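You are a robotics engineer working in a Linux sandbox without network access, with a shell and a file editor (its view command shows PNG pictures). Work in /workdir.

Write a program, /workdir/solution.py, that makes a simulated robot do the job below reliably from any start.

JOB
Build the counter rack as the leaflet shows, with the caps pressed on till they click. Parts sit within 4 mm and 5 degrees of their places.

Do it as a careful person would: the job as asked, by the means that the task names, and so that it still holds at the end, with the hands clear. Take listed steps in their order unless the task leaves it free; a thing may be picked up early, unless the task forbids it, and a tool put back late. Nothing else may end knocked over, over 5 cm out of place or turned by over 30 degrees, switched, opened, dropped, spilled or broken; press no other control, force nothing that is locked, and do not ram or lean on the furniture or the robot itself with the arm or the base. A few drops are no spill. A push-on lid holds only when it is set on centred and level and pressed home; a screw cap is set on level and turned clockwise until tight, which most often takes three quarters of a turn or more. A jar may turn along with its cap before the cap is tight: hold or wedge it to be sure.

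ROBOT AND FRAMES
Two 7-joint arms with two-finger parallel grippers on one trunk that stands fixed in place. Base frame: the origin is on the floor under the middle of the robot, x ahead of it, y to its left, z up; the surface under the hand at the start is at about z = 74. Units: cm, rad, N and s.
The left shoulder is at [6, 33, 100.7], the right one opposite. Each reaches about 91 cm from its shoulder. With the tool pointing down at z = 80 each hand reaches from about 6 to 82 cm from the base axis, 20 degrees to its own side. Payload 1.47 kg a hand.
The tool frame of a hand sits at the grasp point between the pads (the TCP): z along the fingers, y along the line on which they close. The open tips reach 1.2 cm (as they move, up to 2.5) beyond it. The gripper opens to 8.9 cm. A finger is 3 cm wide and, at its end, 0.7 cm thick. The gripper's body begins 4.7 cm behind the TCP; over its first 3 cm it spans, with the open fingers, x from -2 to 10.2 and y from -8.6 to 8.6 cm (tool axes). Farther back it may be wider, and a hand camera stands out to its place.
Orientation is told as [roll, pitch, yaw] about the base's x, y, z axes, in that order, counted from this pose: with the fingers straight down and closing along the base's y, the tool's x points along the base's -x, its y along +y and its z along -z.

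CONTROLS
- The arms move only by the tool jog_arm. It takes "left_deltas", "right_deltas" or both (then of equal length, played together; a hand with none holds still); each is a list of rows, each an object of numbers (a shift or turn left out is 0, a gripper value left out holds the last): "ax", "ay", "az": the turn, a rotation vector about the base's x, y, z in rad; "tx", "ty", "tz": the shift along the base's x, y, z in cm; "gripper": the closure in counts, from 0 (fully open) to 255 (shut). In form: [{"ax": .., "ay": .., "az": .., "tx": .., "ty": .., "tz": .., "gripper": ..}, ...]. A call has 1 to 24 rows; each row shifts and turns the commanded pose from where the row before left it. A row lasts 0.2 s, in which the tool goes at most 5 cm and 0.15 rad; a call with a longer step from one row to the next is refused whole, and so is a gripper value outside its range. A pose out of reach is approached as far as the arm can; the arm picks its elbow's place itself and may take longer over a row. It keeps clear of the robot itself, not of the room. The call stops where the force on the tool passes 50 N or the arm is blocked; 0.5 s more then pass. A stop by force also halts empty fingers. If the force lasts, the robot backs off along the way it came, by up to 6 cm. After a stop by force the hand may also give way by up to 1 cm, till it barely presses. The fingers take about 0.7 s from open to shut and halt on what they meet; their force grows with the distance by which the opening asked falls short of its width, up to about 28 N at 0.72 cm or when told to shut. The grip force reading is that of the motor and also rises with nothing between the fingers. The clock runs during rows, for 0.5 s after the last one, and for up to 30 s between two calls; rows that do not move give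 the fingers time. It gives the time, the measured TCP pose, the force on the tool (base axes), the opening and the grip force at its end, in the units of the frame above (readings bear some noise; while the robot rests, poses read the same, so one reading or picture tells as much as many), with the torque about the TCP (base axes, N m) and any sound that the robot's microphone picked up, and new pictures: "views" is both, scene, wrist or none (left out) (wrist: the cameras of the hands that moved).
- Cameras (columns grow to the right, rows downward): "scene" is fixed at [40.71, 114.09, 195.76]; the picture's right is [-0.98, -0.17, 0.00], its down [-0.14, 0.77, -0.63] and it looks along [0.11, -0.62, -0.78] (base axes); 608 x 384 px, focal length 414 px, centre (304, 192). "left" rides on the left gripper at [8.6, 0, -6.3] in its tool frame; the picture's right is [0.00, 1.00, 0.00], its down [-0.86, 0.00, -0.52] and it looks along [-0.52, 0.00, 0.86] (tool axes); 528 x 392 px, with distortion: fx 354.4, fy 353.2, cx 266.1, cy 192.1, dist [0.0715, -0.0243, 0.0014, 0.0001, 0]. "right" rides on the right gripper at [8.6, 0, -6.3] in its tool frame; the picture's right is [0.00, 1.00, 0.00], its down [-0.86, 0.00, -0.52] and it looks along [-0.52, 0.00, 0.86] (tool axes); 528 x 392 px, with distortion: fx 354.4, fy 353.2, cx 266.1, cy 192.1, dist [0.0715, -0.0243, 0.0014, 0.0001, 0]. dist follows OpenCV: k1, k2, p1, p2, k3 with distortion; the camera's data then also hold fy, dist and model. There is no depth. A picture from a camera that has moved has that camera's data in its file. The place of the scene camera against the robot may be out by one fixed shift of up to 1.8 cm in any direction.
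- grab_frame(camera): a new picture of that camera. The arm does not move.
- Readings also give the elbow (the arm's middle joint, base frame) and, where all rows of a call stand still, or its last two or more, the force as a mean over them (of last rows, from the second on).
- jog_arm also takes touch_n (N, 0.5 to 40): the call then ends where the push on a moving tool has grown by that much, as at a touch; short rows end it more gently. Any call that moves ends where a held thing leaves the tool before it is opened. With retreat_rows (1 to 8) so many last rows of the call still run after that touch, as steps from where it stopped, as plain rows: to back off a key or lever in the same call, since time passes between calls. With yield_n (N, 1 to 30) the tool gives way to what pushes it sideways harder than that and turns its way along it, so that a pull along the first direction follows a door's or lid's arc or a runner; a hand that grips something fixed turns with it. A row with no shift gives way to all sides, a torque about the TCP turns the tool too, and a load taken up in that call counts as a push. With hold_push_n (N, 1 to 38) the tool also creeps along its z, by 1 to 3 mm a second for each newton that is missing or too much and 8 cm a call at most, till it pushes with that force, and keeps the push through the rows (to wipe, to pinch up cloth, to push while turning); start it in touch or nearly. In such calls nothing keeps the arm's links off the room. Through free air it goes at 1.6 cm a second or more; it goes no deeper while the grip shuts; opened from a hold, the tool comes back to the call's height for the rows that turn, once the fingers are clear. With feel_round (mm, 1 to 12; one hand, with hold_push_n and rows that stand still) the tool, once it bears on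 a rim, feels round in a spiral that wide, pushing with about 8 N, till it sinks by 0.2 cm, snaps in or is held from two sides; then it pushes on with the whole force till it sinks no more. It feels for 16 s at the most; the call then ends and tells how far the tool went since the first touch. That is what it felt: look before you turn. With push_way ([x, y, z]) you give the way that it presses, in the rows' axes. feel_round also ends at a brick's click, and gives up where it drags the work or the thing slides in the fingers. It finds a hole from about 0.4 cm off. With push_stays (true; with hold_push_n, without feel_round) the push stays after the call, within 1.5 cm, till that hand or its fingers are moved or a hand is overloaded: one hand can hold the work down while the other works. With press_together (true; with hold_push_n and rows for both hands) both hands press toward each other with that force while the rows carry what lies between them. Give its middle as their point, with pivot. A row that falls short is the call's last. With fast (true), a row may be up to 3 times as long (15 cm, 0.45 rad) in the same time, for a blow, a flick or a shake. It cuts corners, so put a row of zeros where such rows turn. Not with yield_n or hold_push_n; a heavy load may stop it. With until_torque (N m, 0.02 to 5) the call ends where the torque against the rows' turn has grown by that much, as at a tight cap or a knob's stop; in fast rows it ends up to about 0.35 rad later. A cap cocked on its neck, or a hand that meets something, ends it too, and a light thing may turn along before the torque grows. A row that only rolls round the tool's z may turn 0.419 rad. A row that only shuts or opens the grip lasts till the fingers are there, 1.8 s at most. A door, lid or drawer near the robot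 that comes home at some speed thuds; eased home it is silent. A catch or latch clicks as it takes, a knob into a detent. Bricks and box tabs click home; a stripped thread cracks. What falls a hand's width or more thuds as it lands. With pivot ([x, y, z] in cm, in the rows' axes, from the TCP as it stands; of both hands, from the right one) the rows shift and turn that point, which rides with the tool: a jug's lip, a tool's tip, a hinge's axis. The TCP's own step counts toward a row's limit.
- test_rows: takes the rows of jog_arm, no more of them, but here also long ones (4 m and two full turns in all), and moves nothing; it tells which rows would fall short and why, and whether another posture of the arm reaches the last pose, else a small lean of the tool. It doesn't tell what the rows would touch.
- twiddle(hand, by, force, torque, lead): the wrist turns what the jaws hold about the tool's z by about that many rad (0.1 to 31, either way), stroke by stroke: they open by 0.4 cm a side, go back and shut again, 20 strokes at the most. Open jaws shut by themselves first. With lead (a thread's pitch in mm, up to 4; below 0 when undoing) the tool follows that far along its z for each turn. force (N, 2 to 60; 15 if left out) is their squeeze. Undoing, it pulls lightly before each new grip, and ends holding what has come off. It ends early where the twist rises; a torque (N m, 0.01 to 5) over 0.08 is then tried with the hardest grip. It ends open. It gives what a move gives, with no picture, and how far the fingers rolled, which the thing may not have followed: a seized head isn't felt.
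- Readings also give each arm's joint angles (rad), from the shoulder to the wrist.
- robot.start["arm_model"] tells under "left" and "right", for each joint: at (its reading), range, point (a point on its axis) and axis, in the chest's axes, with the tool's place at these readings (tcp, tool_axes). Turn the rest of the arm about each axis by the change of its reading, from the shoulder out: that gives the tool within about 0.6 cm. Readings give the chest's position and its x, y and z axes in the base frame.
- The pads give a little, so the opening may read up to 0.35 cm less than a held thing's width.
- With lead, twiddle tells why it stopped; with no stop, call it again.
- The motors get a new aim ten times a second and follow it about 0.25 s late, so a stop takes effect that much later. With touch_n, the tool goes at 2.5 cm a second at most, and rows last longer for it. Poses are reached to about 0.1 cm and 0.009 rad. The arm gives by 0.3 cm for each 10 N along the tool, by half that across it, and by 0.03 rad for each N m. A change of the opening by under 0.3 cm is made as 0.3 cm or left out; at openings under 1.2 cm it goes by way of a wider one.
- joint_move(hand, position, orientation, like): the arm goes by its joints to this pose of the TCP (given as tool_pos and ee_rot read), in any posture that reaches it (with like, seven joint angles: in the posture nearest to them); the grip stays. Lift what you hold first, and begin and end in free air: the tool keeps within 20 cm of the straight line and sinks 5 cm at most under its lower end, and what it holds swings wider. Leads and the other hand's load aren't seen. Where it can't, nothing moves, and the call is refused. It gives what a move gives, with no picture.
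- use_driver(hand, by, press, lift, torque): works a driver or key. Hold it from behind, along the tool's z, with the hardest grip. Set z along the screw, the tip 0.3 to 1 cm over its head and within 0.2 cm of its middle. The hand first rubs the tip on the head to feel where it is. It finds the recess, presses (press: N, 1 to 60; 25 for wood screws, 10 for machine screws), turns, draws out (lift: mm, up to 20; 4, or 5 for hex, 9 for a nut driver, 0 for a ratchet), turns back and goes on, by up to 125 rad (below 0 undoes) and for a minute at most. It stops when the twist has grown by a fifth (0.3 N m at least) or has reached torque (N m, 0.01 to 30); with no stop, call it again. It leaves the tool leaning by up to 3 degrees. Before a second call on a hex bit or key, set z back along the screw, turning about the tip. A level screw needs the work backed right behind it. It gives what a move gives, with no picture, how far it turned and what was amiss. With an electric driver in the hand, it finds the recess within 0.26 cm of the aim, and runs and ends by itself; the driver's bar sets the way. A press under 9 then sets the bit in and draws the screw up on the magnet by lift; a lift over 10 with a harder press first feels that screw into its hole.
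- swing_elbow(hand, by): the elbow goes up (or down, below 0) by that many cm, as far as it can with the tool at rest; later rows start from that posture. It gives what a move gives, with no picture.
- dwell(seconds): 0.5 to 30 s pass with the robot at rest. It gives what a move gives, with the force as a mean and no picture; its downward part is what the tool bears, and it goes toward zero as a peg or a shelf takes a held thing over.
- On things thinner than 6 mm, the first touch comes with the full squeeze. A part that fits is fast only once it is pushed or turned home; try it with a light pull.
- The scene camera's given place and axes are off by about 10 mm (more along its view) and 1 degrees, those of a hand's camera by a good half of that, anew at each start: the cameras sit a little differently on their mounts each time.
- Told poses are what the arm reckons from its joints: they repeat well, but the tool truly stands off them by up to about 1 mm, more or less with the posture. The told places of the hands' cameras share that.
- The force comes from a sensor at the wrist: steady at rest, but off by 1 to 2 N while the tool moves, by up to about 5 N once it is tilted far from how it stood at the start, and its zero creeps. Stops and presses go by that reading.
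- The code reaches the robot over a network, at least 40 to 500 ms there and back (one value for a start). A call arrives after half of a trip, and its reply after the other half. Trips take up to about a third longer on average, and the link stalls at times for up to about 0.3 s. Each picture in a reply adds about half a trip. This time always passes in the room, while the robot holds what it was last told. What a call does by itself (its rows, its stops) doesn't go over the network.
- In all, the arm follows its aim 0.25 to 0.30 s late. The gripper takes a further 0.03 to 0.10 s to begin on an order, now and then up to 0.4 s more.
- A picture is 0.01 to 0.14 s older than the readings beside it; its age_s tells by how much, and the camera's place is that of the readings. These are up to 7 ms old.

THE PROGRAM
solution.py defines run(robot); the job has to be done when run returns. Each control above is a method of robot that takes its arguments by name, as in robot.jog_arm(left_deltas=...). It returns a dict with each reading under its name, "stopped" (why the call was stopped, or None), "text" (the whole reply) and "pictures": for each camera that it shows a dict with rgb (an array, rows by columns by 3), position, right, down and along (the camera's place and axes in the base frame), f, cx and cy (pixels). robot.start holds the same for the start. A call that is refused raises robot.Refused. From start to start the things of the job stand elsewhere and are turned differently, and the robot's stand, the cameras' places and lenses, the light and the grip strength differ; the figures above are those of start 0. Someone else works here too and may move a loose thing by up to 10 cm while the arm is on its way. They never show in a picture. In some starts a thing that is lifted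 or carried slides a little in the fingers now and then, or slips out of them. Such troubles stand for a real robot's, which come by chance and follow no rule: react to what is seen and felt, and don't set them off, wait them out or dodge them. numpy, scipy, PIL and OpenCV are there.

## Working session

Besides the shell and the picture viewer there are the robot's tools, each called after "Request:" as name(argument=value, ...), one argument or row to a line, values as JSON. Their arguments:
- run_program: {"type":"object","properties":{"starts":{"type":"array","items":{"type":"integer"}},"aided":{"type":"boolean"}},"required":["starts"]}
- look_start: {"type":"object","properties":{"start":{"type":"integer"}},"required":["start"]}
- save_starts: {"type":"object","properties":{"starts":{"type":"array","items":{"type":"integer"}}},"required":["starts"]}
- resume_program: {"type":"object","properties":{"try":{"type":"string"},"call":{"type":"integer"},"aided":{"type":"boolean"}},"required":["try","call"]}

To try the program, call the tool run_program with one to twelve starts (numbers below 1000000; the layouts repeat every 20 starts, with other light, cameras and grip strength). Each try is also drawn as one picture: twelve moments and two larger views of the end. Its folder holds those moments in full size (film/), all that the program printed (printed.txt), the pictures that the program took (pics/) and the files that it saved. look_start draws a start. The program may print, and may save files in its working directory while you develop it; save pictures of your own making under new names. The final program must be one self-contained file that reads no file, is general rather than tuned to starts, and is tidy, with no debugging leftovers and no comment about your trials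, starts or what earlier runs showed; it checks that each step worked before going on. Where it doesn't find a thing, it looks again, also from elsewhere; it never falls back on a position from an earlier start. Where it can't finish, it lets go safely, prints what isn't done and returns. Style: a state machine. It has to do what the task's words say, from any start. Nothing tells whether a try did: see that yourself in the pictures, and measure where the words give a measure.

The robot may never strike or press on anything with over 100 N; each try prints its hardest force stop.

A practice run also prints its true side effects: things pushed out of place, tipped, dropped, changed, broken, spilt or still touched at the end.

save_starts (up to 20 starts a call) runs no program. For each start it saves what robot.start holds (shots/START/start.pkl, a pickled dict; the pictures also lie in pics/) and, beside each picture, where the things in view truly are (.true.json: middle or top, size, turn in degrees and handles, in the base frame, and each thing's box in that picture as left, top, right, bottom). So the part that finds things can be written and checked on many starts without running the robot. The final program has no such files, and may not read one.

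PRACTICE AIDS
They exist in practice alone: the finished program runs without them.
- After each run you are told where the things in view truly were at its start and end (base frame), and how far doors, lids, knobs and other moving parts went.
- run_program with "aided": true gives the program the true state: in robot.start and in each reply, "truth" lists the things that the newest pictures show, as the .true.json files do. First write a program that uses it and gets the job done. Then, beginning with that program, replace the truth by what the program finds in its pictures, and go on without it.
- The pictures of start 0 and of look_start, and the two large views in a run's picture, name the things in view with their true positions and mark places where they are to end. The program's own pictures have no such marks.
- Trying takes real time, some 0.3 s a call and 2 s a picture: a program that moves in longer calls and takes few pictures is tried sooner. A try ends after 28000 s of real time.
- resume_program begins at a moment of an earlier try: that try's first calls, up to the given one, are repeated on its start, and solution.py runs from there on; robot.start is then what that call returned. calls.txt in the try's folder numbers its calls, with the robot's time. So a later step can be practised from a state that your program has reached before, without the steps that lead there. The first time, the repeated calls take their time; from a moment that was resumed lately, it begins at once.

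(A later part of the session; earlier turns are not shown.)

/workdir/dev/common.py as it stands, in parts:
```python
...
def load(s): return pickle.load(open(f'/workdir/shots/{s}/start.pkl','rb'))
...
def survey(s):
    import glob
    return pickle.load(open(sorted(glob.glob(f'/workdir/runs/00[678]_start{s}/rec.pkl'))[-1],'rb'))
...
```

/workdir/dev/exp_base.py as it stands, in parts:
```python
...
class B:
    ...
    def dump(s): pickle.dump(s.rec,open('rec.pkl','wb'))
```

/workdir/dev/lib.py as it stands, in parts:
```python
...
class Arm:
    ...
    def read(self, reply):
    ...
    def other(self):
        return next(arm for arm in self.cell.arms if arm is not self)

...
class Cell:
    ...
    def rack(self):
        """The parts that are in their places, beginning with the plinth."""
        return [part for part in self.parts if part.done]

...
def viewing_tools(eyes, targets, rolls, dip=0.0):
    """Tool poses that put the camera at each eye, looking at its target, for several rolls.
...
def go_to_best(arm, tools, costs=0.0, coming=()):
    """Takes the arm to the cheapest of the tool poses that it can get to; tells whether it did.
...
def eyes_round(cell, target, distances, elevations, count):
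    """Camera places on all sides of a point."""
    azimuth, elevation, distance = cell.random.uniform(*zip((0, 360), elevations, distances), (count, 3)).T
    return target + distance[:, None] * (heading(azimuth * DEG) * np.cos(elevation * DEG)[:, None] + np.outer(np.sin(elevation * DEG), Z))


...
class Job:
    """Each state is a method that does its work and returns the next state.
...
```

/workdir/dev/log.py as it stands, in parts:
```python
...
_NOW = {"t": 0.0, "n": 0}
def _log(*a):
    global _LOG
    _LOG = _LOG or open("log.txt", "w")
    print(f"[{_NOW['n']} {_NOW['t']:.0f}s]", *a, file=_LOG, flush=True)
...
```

```bash
cd /workdir && cat dev/log.py dev/cap_time.py dev/resume.py dev/sl; cat dev/common.py | head -120
```

```text
# ---- development logging (not part of the final program)
import pickle as _pk, time as _tm, functools as _ft, os as _os
np.set_printoptions(precision=2, suppress=True, linewidth=200)
_LOG = None
_NOW = {"t": 0.0, "n": 0}
def _log(*a):
    global _LOG
    _LOG = _LOG or open("log.txt", "w")
    print(f"[{_NOW['n']} {_NOW['t']:.0f}s]", *a, file=_LOG, flush=True)
_call = Cell.call
def _logged_call(self, control, **kw):
    real = self.robot
    class Spy:
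        Refused = real.Refused
        def __getattr__(s, name):
            def f(**k):
                try: r = getattr(real, name)(**k)
                except real.Refused as e:
                    _log("    REFUSED", name, str(e)[:90]); raise
                _NOW["n"] += 1
                _NOW["t"] = r.get("t", _NOW["t"]); _NOW["last"] = r
                if name == "grab_frame": _NOW["pic"] = r
                else:
                    h = k.get("hand") or ("left" if "left_deltas" in k else "right")
                    rows = k.get(h + "_deltas", [])
                    tot = np.array([sum(x.get(q, 0) for x in rows) for q in ROW_KEYS])
                    extra = [l for l in r["text"].split("\n") if not l.startswith(("left_", "right_", "chest", "t:", "stopped")) and "joints allow" not in l]
                    what = "G%d" % rows[0]["gripper"] if rows and "gripper" in rows[0] else "push%g" % k["hold_push_n"] if "hold_push_n" in k else tot if rows else ""
                    _log("   ", "jog" if rows else "move", h[0].upper(), what, "->", np.array(r[h + "_tool_pos"]), "F", np.array(r[h + "_contact_force"]), "op", r[h + "_opening"], "STOP " + str(r["stopped"])[:(28 if "changed by" in str(r["stopped"]) else 300)] if r["stopped"] else "", "|".join(extra)[:400])
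                return r
            return f
    self.robot = Spy()
    try: return _call(self, control, **kw)
    finally: self.robot = real
Cell.call = _logged_call
def _beliefs(cell):
    return dict(parts=[(q.shape.name, q.frame, q.done) for q in cell.parts],
                arms={a.name: dict(tool=a.tool, opening=a.opening, joints=a.joints, grip=a.grip, load=cell.parts.index(a.load) if a.load else None,
                                   pinch=a.pinch, way_back=a.way_back, error=a.camera.error, tone=a.camera.table_tone) for a in cell.arms})
_look = Arm.look
def _logged_look(self):
    v = _look(self)
    r = _NOW["pic"]; p = dict(r["pictures"][self.name])
    _os.makedirs("rec", exist_ok=True)
    v.number = _NOW["n"]
    _pk.dump(dict(h=self.name, pic=p, blockers=v.blockers, truth=r.get("truth"), error=self.camera.error, tone=self.camera.table_tone, **_beliefs(self.cell)), open(f"rec/{_NOW['n']}.pkl", "wb"))
    _NOW.setdefault("truths", []).append(r.get("truth") or []); del _NOW["truths"][:-3]
    return v
Arm.look = _logged_look
_NAMES = {"rack upright": UPRIGHT, "rack beam": BEAM, "rack deck": DECK, "upright cap": CAP, "rack plinth": PLINTH}
def _err(part):
    T = [t for ts in _NOW.get("truths", [])[::-1] for t in ts if _NAMES.get(t["name"]) is part.shape]
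    if not T: return ""
    c = apply(part.frame, part.shape.bounds.mean(1))
    t = min(T, key=lambda t: round(norm(c - t["centre"]) / 1.5))
    return f"err {c - t['centre']} tilt {math.acos(min(1, abs(part.frame[2, 2]))) / DEG:.1f}/{t['tilt']}"
def _delta(a, b):
    s, w = difference(a, b); return f"{s} {(w / DEG).round(1)}"
def _wrap(name, before=None, after=None):
    f = globals()[name]
    @_ft.wraps(f)
    def g(*a, **k):
        memo = before(*a, **k) if before else None
        r = f(*a, **k)
        if after: after(memo, r, *a, **k)
        return r
    globals()[name] = g
def _nums(views): return [v.number for v in views]
_wrap("best_fit", after=lambda m, r, *a, **k: _NOW.update(fit=r))
_wrap("refit", after=lambda m, r, cell, part, views, *a: r.support > 0.33 or _log("  faint", part.shape.name, part.centre, _nums(views), "sup %.2f n %d" % r[1:3], "GONE" * int(is_gone(r))))
_wrap("right_way_up", after=lambda m, r, views, shape, frame, b: r is frame or _log("  cap flipped", apply(r, CAP.middle), _nums(views), r[2, :3]))
_wrap("press_home", lambda place, p: _log("  press", p.arm.name, place.name, place.part.centre, "cost %.1f" % p.cost, "z", p.offset[:3, 2], "lean %.0f" % (math.asin(p.offset[2, 0]) / DEG)))
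_wrap("sight_rack", after=lambda m, r, cell, views, wanted: len(wanted) == 1 and _log("  rack", wanted[0].centre, _err(wanted[0])))
_wrap("sight_loose", lambda arm, part: part.frame, lambda m, r, arm, part: _log("  loose", part.shape.name, _delta(m, part.frame), "sup %.2f n %d" % _NOW["fit"][1:3], _err(part)))
_wrap("sight_load", lambda arm, v: arm.load.frame, lambda m, r, arm, v: _log("  load", _nums(v), _delta(m, arm.load.frame), "sup %.2f n %d" % _NOW["fit"][1:3]))
_wrap("sight_work", lambda arm, *a: arm.load.frame, lambda m, r, arm, pts, bearers=(), *a: _log("  work", _delta(m, arm.load.frame), _err(arm.load), *[_err(b) for b in bearers[:1]]))
_wrap("sight_seated", after=lambda m, r, cell, place, views: _log("  seated", _nums(views), _delta(place.goal(), place.part.frame), "misfit %.2f" % r, _err(place.part)))
_wrap("take_up", lambda p: _log("  pick", p.arm.name, p.part.shape.name, p.part.centre, "cost %.1f" % p.cost, "at", p.tool[:3, 3], "z", p.tool[:3, 2], "y", p.tool[:3, 1], p.width))
_wrap("hand_over", lambda g, tool, w, q: _log("  handover from", g.name, "at", tool[:3, 3], "z", tool[:3, 2], "y", tool[:3, 1]))
_wrap("put_in", lambda arm, place, plan, **k: _log("  put", arm.name, place.name, place.goal()[:3, 3], "cost %.1f drop %.1f" % (plan.cost, plan.drop), "z", (place.goal() @ plan.symmetry @ inverse(arm.grip))[:3, 2]))
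_wrap("take_stock", lambda cell, *a: list(cell.parts), lambda m, r, cell, views, *a: _log("  stock", _nums(views)[::len(views) - 1], *[f"{p.shape.name[0]}{p.centre.round(1)}{'' if p.frame[2, 2] > .99 else p.frame[2, :3].round(1)}" for p in cell.parts if p not in m]))
for _c in (Placing, Plugging, SettingDown):
    def _mk(f):
        def g(self):
            h = self.height; r = f(self); _log("  settle", bool(r), "height %.2f -> %.2f" % (h, self.height), "to end", _delta(self.part.frame, self.end)); return r
        return g
    _c.settle = _mk(_c.settle)
for _s in State:
    if _s is not State.END:
        def _mk(f, nm):
            def g(self):
                _log(nm, "cpu %.0f" % _tm.process_time()); _NOW["job"] = self
                _os.makedirs("snap", exist_ok=True)
                if not _os.path.exists(f"snap/{_NOW['n']}.pkl"):
                    _pk.dump(dict(places=[self.cell.parts.index(p.part) if p.part else None for p in self.places], lost=[(q.shape.name, q.frame, self.cell.parts.index(q) if q in self.cell.parts else None) for q in self.lost],
                                  unsure=self.unsure, clearing=self.clearing, **_beliefs(self.cell)), open(f"snap/{_NOW['n']}.pkl", "wb"))
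                try: return f(self)
                except (Setback, Lost) as e:
                    _log("!!", nm, e, "sup %.2f n %d" % tuple(_NOW.get("fit", [0, 0, 0])[1:3])); raise
            return g
        setattr(Job, _s.name.lower(), _mk(getattr(Job, _s.name.lower()), _s.name))
_LIMIT = 2300
_cc = Cell.call
def _capped(self, control, **kw):
    if _NOW["t"] > _LIMIT: raise RuntimeError("time cap")
    return _cc(self, control, **kw)
Cell.call = _capped
"""resume.py RUN N [addon.py]: solution.py that takes up the beliefs of snapshot N (state entry after call N) of a run"""
import sys,pickle,os,subprocess
sys.path.insert(0,'/workdir/dev')
from common import *
run,n=sys.argv[1],int(sys.argv[2])
d=pickle.load(open(f'/workdir/runs/{run}/snap/{n}.pkl','rb'))
def plain(x):
    if isinstance(x,np.ndarray): return x.tolist()
    if isinstance(x,dict): return {k:plain(v) for k,v in x.items()}
    if isinstance(x,(list,tuple)): return [plain(v) for v in x]
    return x.item() if isinstance(x,np.generic) else x
d['model']=load(int(run.split('start')[1])%20)['arm_model']
open('/workdir/tmp/_resume.py','w').write('_SNAP = '+repr(plain(d))+'''
def _restored(robot):
    start = dict(robot.dwell(seconds=0.5)); start["arm_model"] = _SNAP["model"]
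    class R:
        Refused = robot.Refused
        def __getattr__(s, name): return getattr(robot, name)
    r = R(); r.start = start
    job = Job(r); cell = job.cell; cell.unseen = []
    SH = {x.name: x for x in (PLINTH, UPRIGHT, BEAM, DECK, CAP, HOLDER, LEAFLET)}
    cell.parts = [Part(SH[name], np.array(frame), done) for name, frame, done in _SNAP["parts"]]
    job.places = rack_places(cell.parts[0])
    for place, k in zip(job.places, _SNAP["places"]): place.part = None if k is None else cell.parts[k]
    for place in job.places[-4:]: place.clicked = bool(place.part)
    job.lost = [Part(SH[name], np.array(f)) if k is None else cell.parts[k] for name, f, k in _SNAP["lost"]]
    job.unsure, job.clearing = _SNAP["unsure"], _SNAP["clearing"]
    for arm in cell.arms:
        d = _SNAP["arms"][arm.name]; arm.camera.error, arm.camera.table_tone = np.array(d["error"]), np.array(d["tone"])
        arm.way_back = [np.array(v) for v in d["way_back"]]
        if d["load"] is not None:
            arm.load, arm.grip, arm.pinch = cell.parts[d["load"]], np.array(d["grip"]), d["pinch"]; arm.load.frame = arm.tool @ arm.grip
        arm.withdraw()
    _NOW["n"] += %d + 1
    return job
def run(robot):
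    job = _restored(robot)
    job.run(State.SURVEY if job.unsure else State.ROUTE if job.carrier else State.CHOOSE)
'''%n)
subprocess.run(['python3','/workdir/dev/build.py','/workdir/dev/log.py','/workdir/tmp/_resume.py',*sys.argv[3:]])
#!/bin/bash
# short log: sl RUN FROM TO [width] [regex to leave out]
awk -v a=$2 -v b=$3 '{n=substr($1,2)+0; if(n>=a&&n<=b)print}' /workdir/runs/$1/log.txt | grep -v "\] ROUTE\|\] CHOOSE\|\] PICK\|\] INSERT\|\] RECOVER\|\] HAND_OVER\|\] SET_DOWN" | grep -v -E "${5:-zzzz}" | sed -e 's/  */ /g' -e 's/\[ /[/g' -e 's/-0\.\([] ]\)/0\1/g' -e 's/0\.\([] ]\)/0\1/g' -e 's/ \]/]/g' -e 's/\([[ -]\)0\./\1./g' -e 's/ 0 0 0\]/]/' -e 's/^\[\([0-9]*\) [0-9]*s\]/\1/' | cut -c1-${4:-190}
import pickle, json, numpy as np, cv2
def load(s): return pickle.load(open(f'/workdir/shots/{s}/start.pkl','rb'))
def truth(s):
    out=[]
    for c in ['scene','left','right']:
        for t in json.load(open(f'/workdir/shots/{s}/pics/000_{c}.true.json'))['things']:
            if not any(o['name']==t['name'] and o['centre']==t['centre'] for o in out): out.append(t)
    return sorted(out,key=lambda t:t['name'])
def save(name,rgb): cv2.imwrite(f'/workdir/tmp/{name}.png',np.ascontiguousarray(rgb[...,::-1]))
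def recs(n):
    import glob
    return pickle.load(open(glob.glob(f'/workdir/runs/{n:03d}_*/rec.pkl')[0],'rb'))
def sheet(name,ims,cols=3,k=1.0):
    h=max(i.shape[0] for i in ims); w=max(i.shape[1] for i in ims)
    L=[np.pad(i,((0,h-i.shape[0]),(0,w-i.shape[1]),(0,0))) for i in ims]
    while len(L)%cols: L.append(L[0]*0)
    a=np.vstack([np.hstack(L[i:i+cols]) for i in range(0,len(L),cols)])
    if k!=1: a=cv2.resize(a,None,fx=k,fy=k,interpolation=cv2.INTER_CUBIC if k>1 else cv2.INTER_AREA)
    save(name,a)
def true_parts(T):
    """(shape, frame) from truth list; lying uprights are skipped"""
    import lib as L
    out=[]
    for t in T:
        sh={'rack upright':L.UPRIGHT,'rack beam':L.BEAM,'rack deck':L.DECK,'upright cap':L.CAP,'rack plinth':L.PLINTH,'upright holder':L.HOLDER}.get(t['name'])
        if sh is None or t['tilt']>3: continue
        R=L.turn(L.Z*(t['yaw']+90*(sh is L.HOLDER))*L.DEG)
        out.append((sh,L.pose(np.array(t['centre'])-R@sh.bounds.mean(1),R)))
    return out
def tool_of(state,h):
    import lib as L
    return L.pose(state[h+'_tool_pos'],L.Rotation.from_euler('xyz',state[h+'_ee_rot']).as_matrix()@L.TOOL_DOWN)
def view_of(r,cams):
    import lib as L
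    h=r['h']; fb=L.finger_boxes(r['state'][h+'_opening'])[:8].copy(); fb[...,0]-=.1; fb[...,1]+=.1
    return L.View(r['pic'],cams[h],[(tool_of(r['state'],h),fb)])
def overlay(view,parts,k=2,gamma=0.7,crop=None):
    import lib as L
    im=cv2.resize((255*(view.rgb/255)**gamma).astype(np.uint8),None,fx=k,fy=k,interpolation=cv2.INTER_CUBIC)
    for p in parts:
        i,P,o,ol=L.visible_edges(view,p.shape,p.frame,[q.blocker for q in parts if q is not p])
        for (u,v),a in zip((view.project(P)+.5)*k-.5,ol):
            cv2.circle(im,(int(u*16),int(v*16)),16,(255,0,0) if a else (255,255,0),-1,cv2.LINE_AA,4)
    if crop is not None:
        x0,y0,x1,y1=crop; im=im[int(y0*k):int(y1*k),int(x0*k):int(x1*k)]
    return im
def measure_faces(views,parts,shape,reach=3,blur=0.8):
    """offsets of each box face from the edge residuals"""
    import lib as L
    n=len(shape.boxes)*6; A=np.eye(n)*1e-2; b=np.zeros(n); D=[]
    for p in parts:
        if p.shape is not shape: continue
        for v in views:
            t=L.trace(v,shape,p.frame,[q.blocker for q in parts if q is not p],reach)
            if not t: continue
            t=L.Trace(*[x[~shape.printed[t.index]] for x in t]); J=np.zeros((len(t.index),n)); g=t.slopes@p.frame[:3,:3]
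            for k in range(2):
                N=shape.normals[t.index,k]; ax=np.abs(N).argmax(1); side=(N.sum(1)>0).astype(int)
                J[np.arange(len(ax)),shape.owner[t.index]*6+ax*2+side]=g[np.arange(len(ax)),ax]
            D.append((J,t.offsets,t.weights))
    J,O,W=[np.vstack(x) for x in zip(*D)]; x=np.zeros(n)
    for bl in np.geomspace(reach/2,blur,10):
        s,a,_=L.associate(O,W,J@x,bl); H=(J.T*s)@J+np.eye(n)*10; x=np.linalg.solve(H,(J.T*s)@a)
    return shape.boxes+x.reshape(-1,3,2),np.sqrt(np.diag(np.linalg.inv(H))).reshape(-1,3,2)
def survey(s):
    import glob
    return pickle.load(open(sorted(glob.glob(f'/workdir/runs/00[678]_start{s}/rec.pkl'))[-1],'rb'))
def survey_views(s):
    import lib as L
    cams={'left':L.Camera(),'right':L.Camera()}
    return [L.View(r['pic'],cams[r['h']],r['blockers']) for r in survey(s)]
def found_parts(s):
    """parts as detected in the recorded survey, or from the truth where there is none"""
    import lib as L, os
    SH={x.name:x for x in (L.PLINTH,L.UPRIGHT,L.BEAM,L.DECK,L.CAP,L.HOLDER,L.LEAFLET)}
    if os.path.exists(f'/workdir/tmp/found{s}.pkl'): return [L.Part(SH[n],f) for n,f in pickle.load(open(f'/workdir/tmp/found{s}.pkl','rb'))]
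    P=[L.Part(*p) for p in true_parts(truth(s))]
    if not any(p.shape is L.PLINTH for p in P): P.append(L.Part(L.PLINTH,L.pose((71,10,74),L.turn(-L.Z*np.pi/2))))
    P=[L.Part(p.shape,p.shape.resting(p.frame,74.)) for p in P]
    ref=found_parts(14); d=[p for p in P if p.shape is L.PLINTH][0].centre-ref[0].centre
    return P+[L.Part(p.shape,L.shifted(p.frame,d*(1,1,0))) for p in ref if p.shape in (L.LEAFLET,L.HOLDER) and not any(q.shape is p.shape for q in P)]
class Rec:
    """a recorded look: .view, .parts, .arms, .truth"""
    def __init__(s,run,n,cams=None):
        import lib as L, glob
        d=pickle.load(open(glob.glob(f'/workdir/runs/{run}/rec/{n}.pkl')[0],'rb')); s.d=d; s.h=d['h']
        SH={x.name:x for x in (L.PLINTH,L.UPRIGHT,L.BEAM,L.DECK,L.CAP,L.HOLDER,L.LEAFLET)}
        cam=(cams or {}).get(s.h) or L.Camera()
        if not cams or s.h not in cams: cam.error=d['error']; cam.table_tone=d['tone']
        if cams is not None: cams[s.h]=cam
        s.view=L.View(d['pic'],cam,d['blockers']); s.truth=d['truth']; s.arms=d['arms']; s.parts=[]
        for nm,f,done in d['parts']:
            s.parts.append(L.Part(SH[nm],f)); s.parts[-1].done=done
def show(run,ns,k=1.5,cols=2,name='a',gamma=.7):
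    sheet(name,[overlay(r.view,r.parts,k=k,gamma=gamma) for r in (Rec(run,n) for n in ns)],cols)
def job_at(run,n,robot=None):
    """a Job with the beliefs of a recorded look"""
    import lib as L
    r=Rec(run,n)
    class R: start=load(int(run.split('start')[1])%20); Refused=Exception
    j=L.Job(robot or R()); c=j.cell; c.unseen=[]; c.parts=r.parts
    for a in c.arms:
        d=r.arms[a.name]; a.tool,a.opening,a.joints,a.grip=d['tool'],d['opening'],d['joints'],d['grip']; a.pinch=a.opening
        a.load=None if d['load'] is None else c.parts[d['load']]
    j.places=L.rack_places([p for p in c.parts if p.shape is L.PLINTH][0])
    for pl in j.places:
        pl.part=next((p for p in c.parts if p.done and p.shape is pl.shape and L.norm(p.centre-L.apply(pl.goal(),p.shape.middle))<1.2),None)
    return j
def job_snap(run,n):
    """a Job with the beliefs of a state snapshot"""
    import lib as L
    d=pickle.load(open(f'/workdir/runs/{run}/snap/{n}.pkl','rb'))
    class R: start=load(int(run.split('start')[1])%20); Refused=Exception
    job=L.Job(R()); cell=job.cell; cell.unseen=[]
    SH={x.name:x for x in (L.PLINTH,L.UPRIGHT,L.BEAM,L.DECK,L.CAP,L.HOLDER,L.LEAFLET)}
    cell.parts=[L.Part(SH[nm],f,dn) for nm,f,dn in d['parts']]; job.places=L.rack_places(cell.parts[0])
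    for pl,k in zip(job.places,d['places']): pl.part=None if k is None else cell.parts[k]
    for pl in job.places[-4:]: pl.clicked=bool(pl.part)
    for a in cell.arms:
        e=d['arms'][a.name]; a.tool,a.opening,a.joints,a.grip,a.pinch=e['tool'],e['opening'],e['joints'],e['grip'],e['pinch']; a.aim=a.tool
```

```bash
cd /workdir && dev/sl 014_start23 612 641 260 | head -70; sed -n '625,637p' runs/014_start23/calls.txt | cut -c1-400
```

```text
612 jog L G214 -> [71.71 -10.73 96.18] F [.2 .8 0] op 1.39 
613 jog L [-2.56 -.14 3.07] -> [69.15 -10.8 99.21] F [.3 .9 -.4] op 1.39 
615 seated [614, 615] [.15 .03 -.3] [-1.1 1. -.4] misfit .64 err [.08 -.07 -.16] tilt 1.5/0
616 move R -> [61.98 -19.45 132.42] F [-1.3 .2 .9] op 1.51 
617 move R -> [69.04 -21.02 118.64] F [-1.2 0 .9] op 1.51 
618 seated [614, 615, 618] [0 .06 -.11] [-.4 -.1 0] misfit .20 err [-.08 -.1 .03] tilt .4/0
619 jog L [0 0 2.45] -> [69.12 -10.85 101.71] F [.2 .7 -.1] op 1.39 
619 pick left cap [51.14 -1.8 74.9] cost 3.5 at [-1.09 0 2.89] z [.5 0 -.87] y [0 -1. 0] 2.7
620 move L -> [62.02 -.23 105.63] F [.3 .8 0] op 1.39 
621 move L -> [46.02 -1.76 83.73] F [.4 .4 -.5] op 1.39 
622 jog L G74 -> [46.09 -1.77 83.84] F [.3 .9 -.2] op 6.32 
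623 loose cap [0 .02 0] [0 0 0] sup .72 n 16 err [-.07 -.07 0] tilt .0/0
624 jog L [1.6 0 -2.77] -> [47.7 -1.74 81.03] F [.3 .4 -.1] op 6.32 
625 jog L [2.4 -.03 -4.16] -> [50.05 -1.84 76.96] F [.1 .8 -.4] op 6.32 
626 jog L G255 -> [50.04 -1.85 76.95] F [.2 1. 2.1] op 2.69 
627 jog L [0 0 4.5] -> [50.1 -1.8 81.4] F [.3 .4 -.4] op 2.69 
627 put left cap of the far left upright [77.52 13.25 95.4] cost 2.6 drop .0 z [.5 -.01 -.87]
628 move L -> [57.73 -16.93 109.81] F [.1 1. -.5] op 2.69 
629 move L -> [70.13 -1.94 107.28] F [.2 .7 -.6] op 2.69 
630 move L -> [76.48 13.11 104.39] F [.1 .4 -.3] op 2.69 
631 jog L [0 0 -3.9] -> [76.48 13.1 100.41] F [0 .7 -.2] op 2.69 
632 move R -> [76.96 -29.76 110.33] F [-1.6 1. 1.4] op 1.51 
633 move R -> [55.1 -49.39 102.55] F [.1 .4 -.9] op 1.51 
634 move R -> [55.61 7.47 99.76] F [-1.3 1.4 .4] op 1.6 
635 move R -> [54.9 12.37 96.91] F [-.7 1.8 -.2] op 1.6 
637 move R -> [53.07 -8.59 90.33] F [.1 .2 -.4] op 1.6 
638 move R -> [45.93 -5.01 93.64] F [-.4 -.7 .1] op 1.6 
639 move R -> [70.34 -.9 104.52] F [-1.4 .9 .8] op 1.6 
640 faint plinth [70.89 -.4 75.9] [636, 640] sup .00 n 0 
640 load [636, 640] [.11 -.35 .07] [0 0 0] sup .61 n 31
641 work [.07 -.12 .13] [0 .1 -.1] err [.05 -.06 .09] tilt .2/0 err [.03 -.04 .05] tilt .5/0
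625 1260.1 s jog_arm
626 1261.5 s jog_arm
627 1264.1 s jog_arm
628 1266.0 s joint_move
629 1268.0 s joint_move
630 1269.9 s joint_move
631 1272.3 s jog_arm
632 1275.5 s joint_move
633 1277.8 s joint_move
634 1283.3 s joint_move
635 1285.2 s joint_move
636 1285.5 s grab_frame
637 1288.1 s joint_move
```

```bash
cd /workdir; sed -n '120,140p' dev/common.py; cat tmp/b1.py
```

```text
        e=d['arms'][a.name]; a.tool,a.opening,a.joints,a.grip,a.pinch=e['tool'],e['opening'],e['joints'],e['grip'],e['pinch']; a.aim=a.tool
        a.load=None if e['load'] is None else cell.parts[e['load']]
    return job
import sys; sys.path.insert(0,'/workdir/dev')
from common import *; import lib as L; from lib import *
np.set_printoptions(precision=2,suppress=True,linewidth=200)
j=job_snap('014_start23',627); l,a=j.cell.arms; r=Rec('014_start23',636)
l.joints,l.tool=r.arms['left']['joints'],r.arms['left']['tool']; l.load.frame=l.tool@l.grip
goal=r.arms['right']['joints']
sp=j.cell.space(a)
for cl in (2.8,1.2):
  path=find_path(sp,a.body,a.joints,goal,cl,IN_FRONT); q=a.joints; print(q)
  for p in path or []:
    for piece in short_moves(a.kinematics,q,p,2.6):
        Q=np.linspace(q,piece,12); print(piece,a.kinematics.forward(piece)[:3,3],sp.gaps(Q,a.body),np.abs(piece-q).max()); q=piece
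```

```bash
cd /workdir && ls runs/014_start23 | head -20; grep -h "REFUSED" runs/01[34]_*/log.txt | sed 's/^\[[^]]*\]//' | sort | uniq -c; cat dev/mock.py | head -120
```

```text
calls.txt
film
film.png
log.txt
pics
printed.txt
rec
snap
solution.py
     58      REFUSED joint_move it found no way there; nothing moved
"""planner-only run: perfect perception, kinematic robot.  mock.py [-v] [-dP] layouts"""
import sys,time,traceback,io,contextlib; sys.path.insert(0,'/workdir/dev')
from common import *; import lib as L; from lib import *
np.set_printoptions(precision=2,suppress=True,linewidth=200)
V='-v' in sys.argv; DROP=float(next((a[2:] for a in sys.argv if a.startswith('-d')),0))
class R:
    class Refused(Exception): pass
    def __init__(s,n):
        s.start=load(n); s.st={k:v for k,v in s.start.items() if k!='pictures'}; s.hint=0; s.rng=np.random.default_rng(n); s.t=0; s.pics=0
    def K(s,h): return s.job.cell.arms[h=='right'].kinematics
    def set(s,h,q):
        T=s.K(h).forward(q); s.st[h+'_joint angles']=q; s.st[h+'_tool_pos']=T[:3,3]; s.st[h+'_ee_rot']=Rotation.from_matrix(T[:3,:3]@TOOL_DOWN).as_euler('xyz')
    def reply(s,text=''): return dict(s.st,stopped=None,text=text)
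    def joint_move(s,hand,position,orientation,like):
        s.set(hand,np.array(like)); s.t+=3.5
        a=s.job.cell.arms[hand=='right']
        if a.load and s.rng.random()<DROP: s.st[hand+'_opening']=0.; s.lost.append((a.load.shape,np.array(position))); s.dropped.append(a.load); LOG.append('DROP')
        return s.reply()
    def jog_arm(s,left_deltas=None,right_deltas=None,**kw):
        h='left' if left_deltas else 'right'; rows=left_deltas or right_deltas; q=np.array(s.st[h+'_joint angles']); T=s.K(h).forward(q); s.t+=.7
        for r in rows:
            d=np.array([r.get(k,0.) for k in ROW_KEYS]); T=pose(T[:3,3]+d[:3],turn(d[3:])@T[:3,:3]); s.t+=max(.2,norm(d[:3])/2.5)
            q,e=s.K(h).follow(q,T[None],6); q=q[0]
            if e[0]>.15 or s.K(h).slack(q)<0: LOG.append('SHORT%.1f'%e[0])
            if 'gripper' in r: s.st[h+'_opening']=s.hint if r['gripper']==255 else FULL_OPENING*(1-r['gripper']/255)
        s.set(h,q); return dict(s.reply('click' if 'hold_push_n' in kw else ''),stopped='touch' if s.st[h+'_opening']==0 and abs(sum(r.get('tz',0) for r in rows)+2)<.01 else None)
class Vw:
    def __init__(s,arm): s.frame=arm.tool@CAMERA
def look(arm): arm.cell.robot.pics+=1; return Vw(arm)
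L.Arm.look=look
L.find_plinth=lambda cell,views: next(p for p in cell.robot.P if p.shape is PLINTH).frame
L.still_there=lambda *a: True
def stock(cell,views,hints=()):
    r=cell.robot; cell.parts+=[h for h in hints if h not in r.dropped]; cell.parts+=[p for p in r.P if p.shape is not PLINTH]; r.P=[]
    for sh,at in r.lost:
        rests=[sh.alike[k][:3,:3] for k in range(len(sh.alike))] if sh in (CAP,BEAM) else RESTS[sh][-3:]
        for k in range(500):
            Rr=turn(Z*r.rng.uniform(0,7))@rests[r.rng.integers(len(rests))]
            c=at+r.rng.normal(0,3+k/20,3); c[0]=max(c[0],34)
            f=sh.resting(pose(c-Rr@sh.middle,Rr),TABLE)
            if body_gaps(f[None],solid(pose(),sh.hull),merged([solid(*p.blocker) for p in cell.parts]))[0]>.1: break
        cell.parts.append(Part(sh,f)); LOG.append(str(cell.parts[-1].centre[:2].round())+str(f[2,:3].round()))
    r.lost=[]
L.take_stock=stock; L.adjust=lambda *a,**k: None
L.sight_rack=lambda *a: []
for n in ('sight_loose','sight_load','sight_seated'): setattr(L,n,lambda *a,**k: 0)
ow=L.watch
def watch(*a,**k):
    n=0
    for v in ow(*a,**k): n+=1; yield v
    LOG.append('V%d'%n)
L.watch=watch
g=L.grasp
def grasp(arm,part,tool,width,*a): arm.cell.robot.hint=width; return g(arm,part,tool,width,*a)
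L.grasp=grasp
def tag(name,f):
    o=getattr(L,name)
    def w(*a,**k):
        LOG.append(f(*a,**k))
        if V: print(LOG[-1],file=sys.stderr)
        return o(*a,**k)
    setattr(L,name,w)
tag('take_up',lambda p:'|%s%s%.0f'%(p.part.shape.name[0],p.arm.name[0].upper(),p.cost)); tag('press_home',lambda pl,p:(setattr(p.arm.cell.robot,'hint',0),'P%s%.0f'%(p.arm.name[0].upper(),np.degrees(np.arcsin(p.offset[2,0]))))[1]); tag('hand_over',lambda *a:'H'); tag('put_in',lambda a,p,pl,**k:'S' if isinstance(p,Spot) else 'i%.0f'%pl.cost+('^%.1f'%pl.drop if pl.drop else ''))
for s in [int(a) for a in sys.argv[1:] if a[0]!='-']:
    LOG=[]; r=R(s); r.P=found_parts(s); r.lost=[]; r.dropped=[]; t=time.time(); r.job=Job(r); out=io.StringIO()
    try:
        with contextlib.redirect_stdout(out): r.job.run()
    except Exception: traceback.print_exc()
    msgs=[l for l in out.getvalue().split('\n') if l and not l.endswith('is in.') and not l.endswith('has clicked.') and 'slipped' not in l]
    print(s,'cpu %.0fs robot %.0fs pics %d'%(time.time()-t,r.t,r.pics),''.join(x if x[0] in '|HSi' else ' '+x+' ' for x in LOG),msgs[:6],msgs[6:][-1:],flush=True)
```

```bash
cd /workdir && python3 - <<'E'
import re
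s=open('dev/log.py').read()
s=s.replace('''                try: r = getattr(real, name)(**k)
                except real.Refused as e:
                    _log("    REFUSED", name, str(e)[:90]); raise
''','''                if name == "joint_move":
                    arm = self.arms[k["hand"] == "right"]
                    mv = dict(n=_NOW["n"] + 1, h=k["hand"], q0=arm.joints, like=np.array(k["like"]), other=arm.other.joints, load=arm.load and (arm.load.shape.name, arm.grip),
                              opening=(arm.opening, arm.other.opening), t0=_NOW["t"], cpu=_tm.process_time() - _NOW.get("cpu", 0), parts=[(q.shape.name, q.frame) for q in self.parts])
                try: r = getattr(real, name)(**k)
                except real.Refused as e:
                    if name == "joint_move": _pk.dump(dict(mv, q1=None, text=str(e)), _MOVES); _MOVES.flush()
                    _log("    REFUSED", name, str(e)[:90]); raise
                _NOW["cpu"] = _tm.process_time()
                if name == "joint_move":
                    q1 = np.array(r[k["hand"] + "_joint angles"])
                    _pk.dump(dict(mv, q1=q1, t1=r["t"], text=r["text"]), _MOVES); _MOVES.flush()
                    if np.abs(q1 - mv["like"]).max() > 0.1: _log("    OTHER POSTURE", mv["q0"], mv["like"], q1)
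''')
s=s.replace('_LOG = None\n','_LOG = None\n_MOVES = open("moves.pkl", "wb")\n')
open('dev/log.py','w').write(s)
E
cat > tmp/exp_moves.py <<'E'
def run(robot):
    job = Job(robot); cell = job.cell
    try: job.survey()
    except Setback as e: print(e)
    cell.unseen = []
    c = cell.rack[0].centre
    while _NOW["t"] < 520:
        arm = cell.arms[cell.random.integers(2)]
        target = c + cell.random.uniform((-22, -16, 4), (6, 16, 24))
        eyes = eyes_round(cell, target, (18, 34), (10, 70), 12)
        tools = viewing_tools(eyes, target, 4)
        go_to_best(arm, tools, cell.random.uniform(0, 4, len(tools)))
E
python3 dev/build.py dev/log.py tmp/exp_moves.py && cat dev/build.py
```

```text
import glob,sys
def source(upto=None):
    fs=sorted(glob.glob('/workdir/dev/src/*.py'))
    if upto: fs=[f for f in fs if f.split('/')[-1][:2]<=upto]
    return '\n\n\n'.join(open(f).read().strip('\n') for f in fs)+'\n'
if __name__=='__main__':
    extra=''.join('\n\n'+open(f).read() for f in sys.argv[1:])
    s=source()
    open('/workdir/dev/lib.py','w').write(s)
    open('/workdir/solution.py','w').write(s+extra)
```

Request:
run_program(
  starts=[3,4],
  aided=true,
)

```text
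start 3: the program ran to its end; ended at 521 s after 225 calls; force stops 0; side effects: none; picture: runs/015_start3/film.png
truly, at the start (base frame, cm): rack upright middle [56.3, 15.0, 84.7], turned 145.0 degrees; rack beam middle [70.5, -21.2, 75.1], turned 2.0 degrees; rack upright middle [80.7, 50.5, 84.7], turned 31.0 degrees; rack beam middle [69.0, -25.6, 75.1], turned 3.0 degrees; rack upright middle [41.2, 38.0, 84.7], turned -152.0 degrees; rack beam middle [64.7, -30.6, 75.1], turned 2.0 degrees; rack upright middle [56.8, 31.3, 84.7], turned 40.0 degrees; rack beam middle [70.8, -35.8, 75.1], turned -1.0 degrees; rack deck middle [76.4, 26.6, 75.4], turned 6.0 degrees; rack deck middle [65.7, -49.7, 75.4], turned -156.0 degrees; upright cap middle [87.3, 2.3, 74.9], turned -120.0 degrees; upright cap middle [56.3, -0.1, 74.9], turned 175.0 degrees; upright cap middle [55.3, -7.2, 74.9], turned -9.0 degrees; upright cap middle [51.2, -1.7, 74.9], turned -1.0 degrees; rack plinth middle [71.0, 0.0, 75.9], turned -90.0 degrees
truly, at the end (base frame, cm): rack upright middle [56.3, 15.0, 84.7], turned 145.0 degrees; rack beam middle [70.5, -21.2, 75.1], turned 2.0 degrees; rack upright middle [80.7, 50.5, 84.7], turned 31.0 degrees; rack beam middle [69.0, -25.6, 75.1], turned 3.0 degrees; rack upright middle [41.2, 38.0, 84.7], turned -152.0 degrees; rack beam middle [64.7, -30.6, 75.1], turned 2.0 degrees; rack upright middle [56.8, 31.3, 84.7], turned 40.0 degrees; rack beam middle [70.8, -35.8, 75.1], turned -1.0 degrees; rack deck middle [76.4, 26.6, 75.4], turned 6.0 degrees; rack deck middle [65.7, -49.7, 75.4], turned -156.0 degrees; upright cap middle [87.3, 2.3, 74.9], turned -120.0 degrees; upright cap middle [56.3, -0.1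, 74.9], turned 175.0 degrees; upright cap middle [55.3, -7.2, 74.9], turned -9.0 degrees; upright cap middle [51.2, -1.7, 74.9], turned -1.0 degrees; rack plinth middle [71.0, 0.0, 75.9], turned -90.0 degrees

start 4: the program ran to its end; ended at 522 s after 212 calls; force stops 0; side effects: none; picture: runs/015_start4/film.png
truly, at the start (base frame, cm): rack upright middle [84.7, 40.2, 84.7], turned 102.0 degrees; rack beam middle [58.1, -30.4, 75.1], turned -1.0 degrees; rack upright middle [36.7, 13.2, 84.7], turned -73.0 degrees; rack beam middle [63.6, -36.3, 75.1], turned -1.0 degrees; rack upright middle [52.2, 40.9, 84.7], turned -82.0 degrees; rack beam middle [63.3, -40.2, 75.1], turned 2.0 degrees; rack upright middle [44.5, 25.8, 84.7], turned -139.0 degrees; rack beam middle [59.7, -44.5, 75.1], turned -1.0 degrees; rack deck middle [74.5, 16.0, 75.4], turned 2.0 degrees; rack deck middle [51.9, -56.3, 75.4], turned 178.0 degrees; upright cap middle [46.2, 7.5, 74.9], turned 121.0 degrees; upright cap middle [84.8, -16.9, 74.9], turned 170.0 degrees; upright cap middle [52.4, 1.1, 74.9], turned -80.0 degrees; upright cap middle [50.5, -12.0, 74.9], turned -171.0 degrees; rack plinth middle [66.0, -10.0, 75.9], turned -90.0 degrees
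truly, at the end (base frame, cm): rack upright middle [84.7, 40.2, 84.7], turned 102.0 degrees; rack beam middle [58.1, -30.4, 75.1], turned -1.0 degrees; rack upright middle [36.7, 13.2, 84.7], turned -73.0 degrees; rack beam middle [63.6, -36.3, 75.1], turned -1.0 degrees; rack upright middle [52.2, 40.9, 84.7], turned -82.0 degrees; rack beam middle [63.3, -40.2, 75.1], turned 2.0 degrees; rack upright middle [44.5, 25.8, 84.7], turned -139.0 degrees; rack beam middle [59.7, -44.5, 75.1], turned -1.0 degrees; rack deck middle [74.5, 16.0, 75.4], turned 2.0 degrees; rack deck middle [51.9, -56.3, 75.4], turned 178.0 degrees; upright cap middle [46.2, 7.5, 74.9], turned 121.0 degrees; upright cap middle [84.8, -16.9, 74.9], turned 170.0 degrees; upright cap middle [52.4, 1.1, 74.9], turned -80.0 degrees; upright cap middle [50.5, -12.0, 74.9], turned -171.0 degrees; rack plinth middle [66.0, -10.0, 75.9], turned -90.0 degrees; upright holder middle [65.5, 33.0, 75.5], turned -90.0 degrees
```

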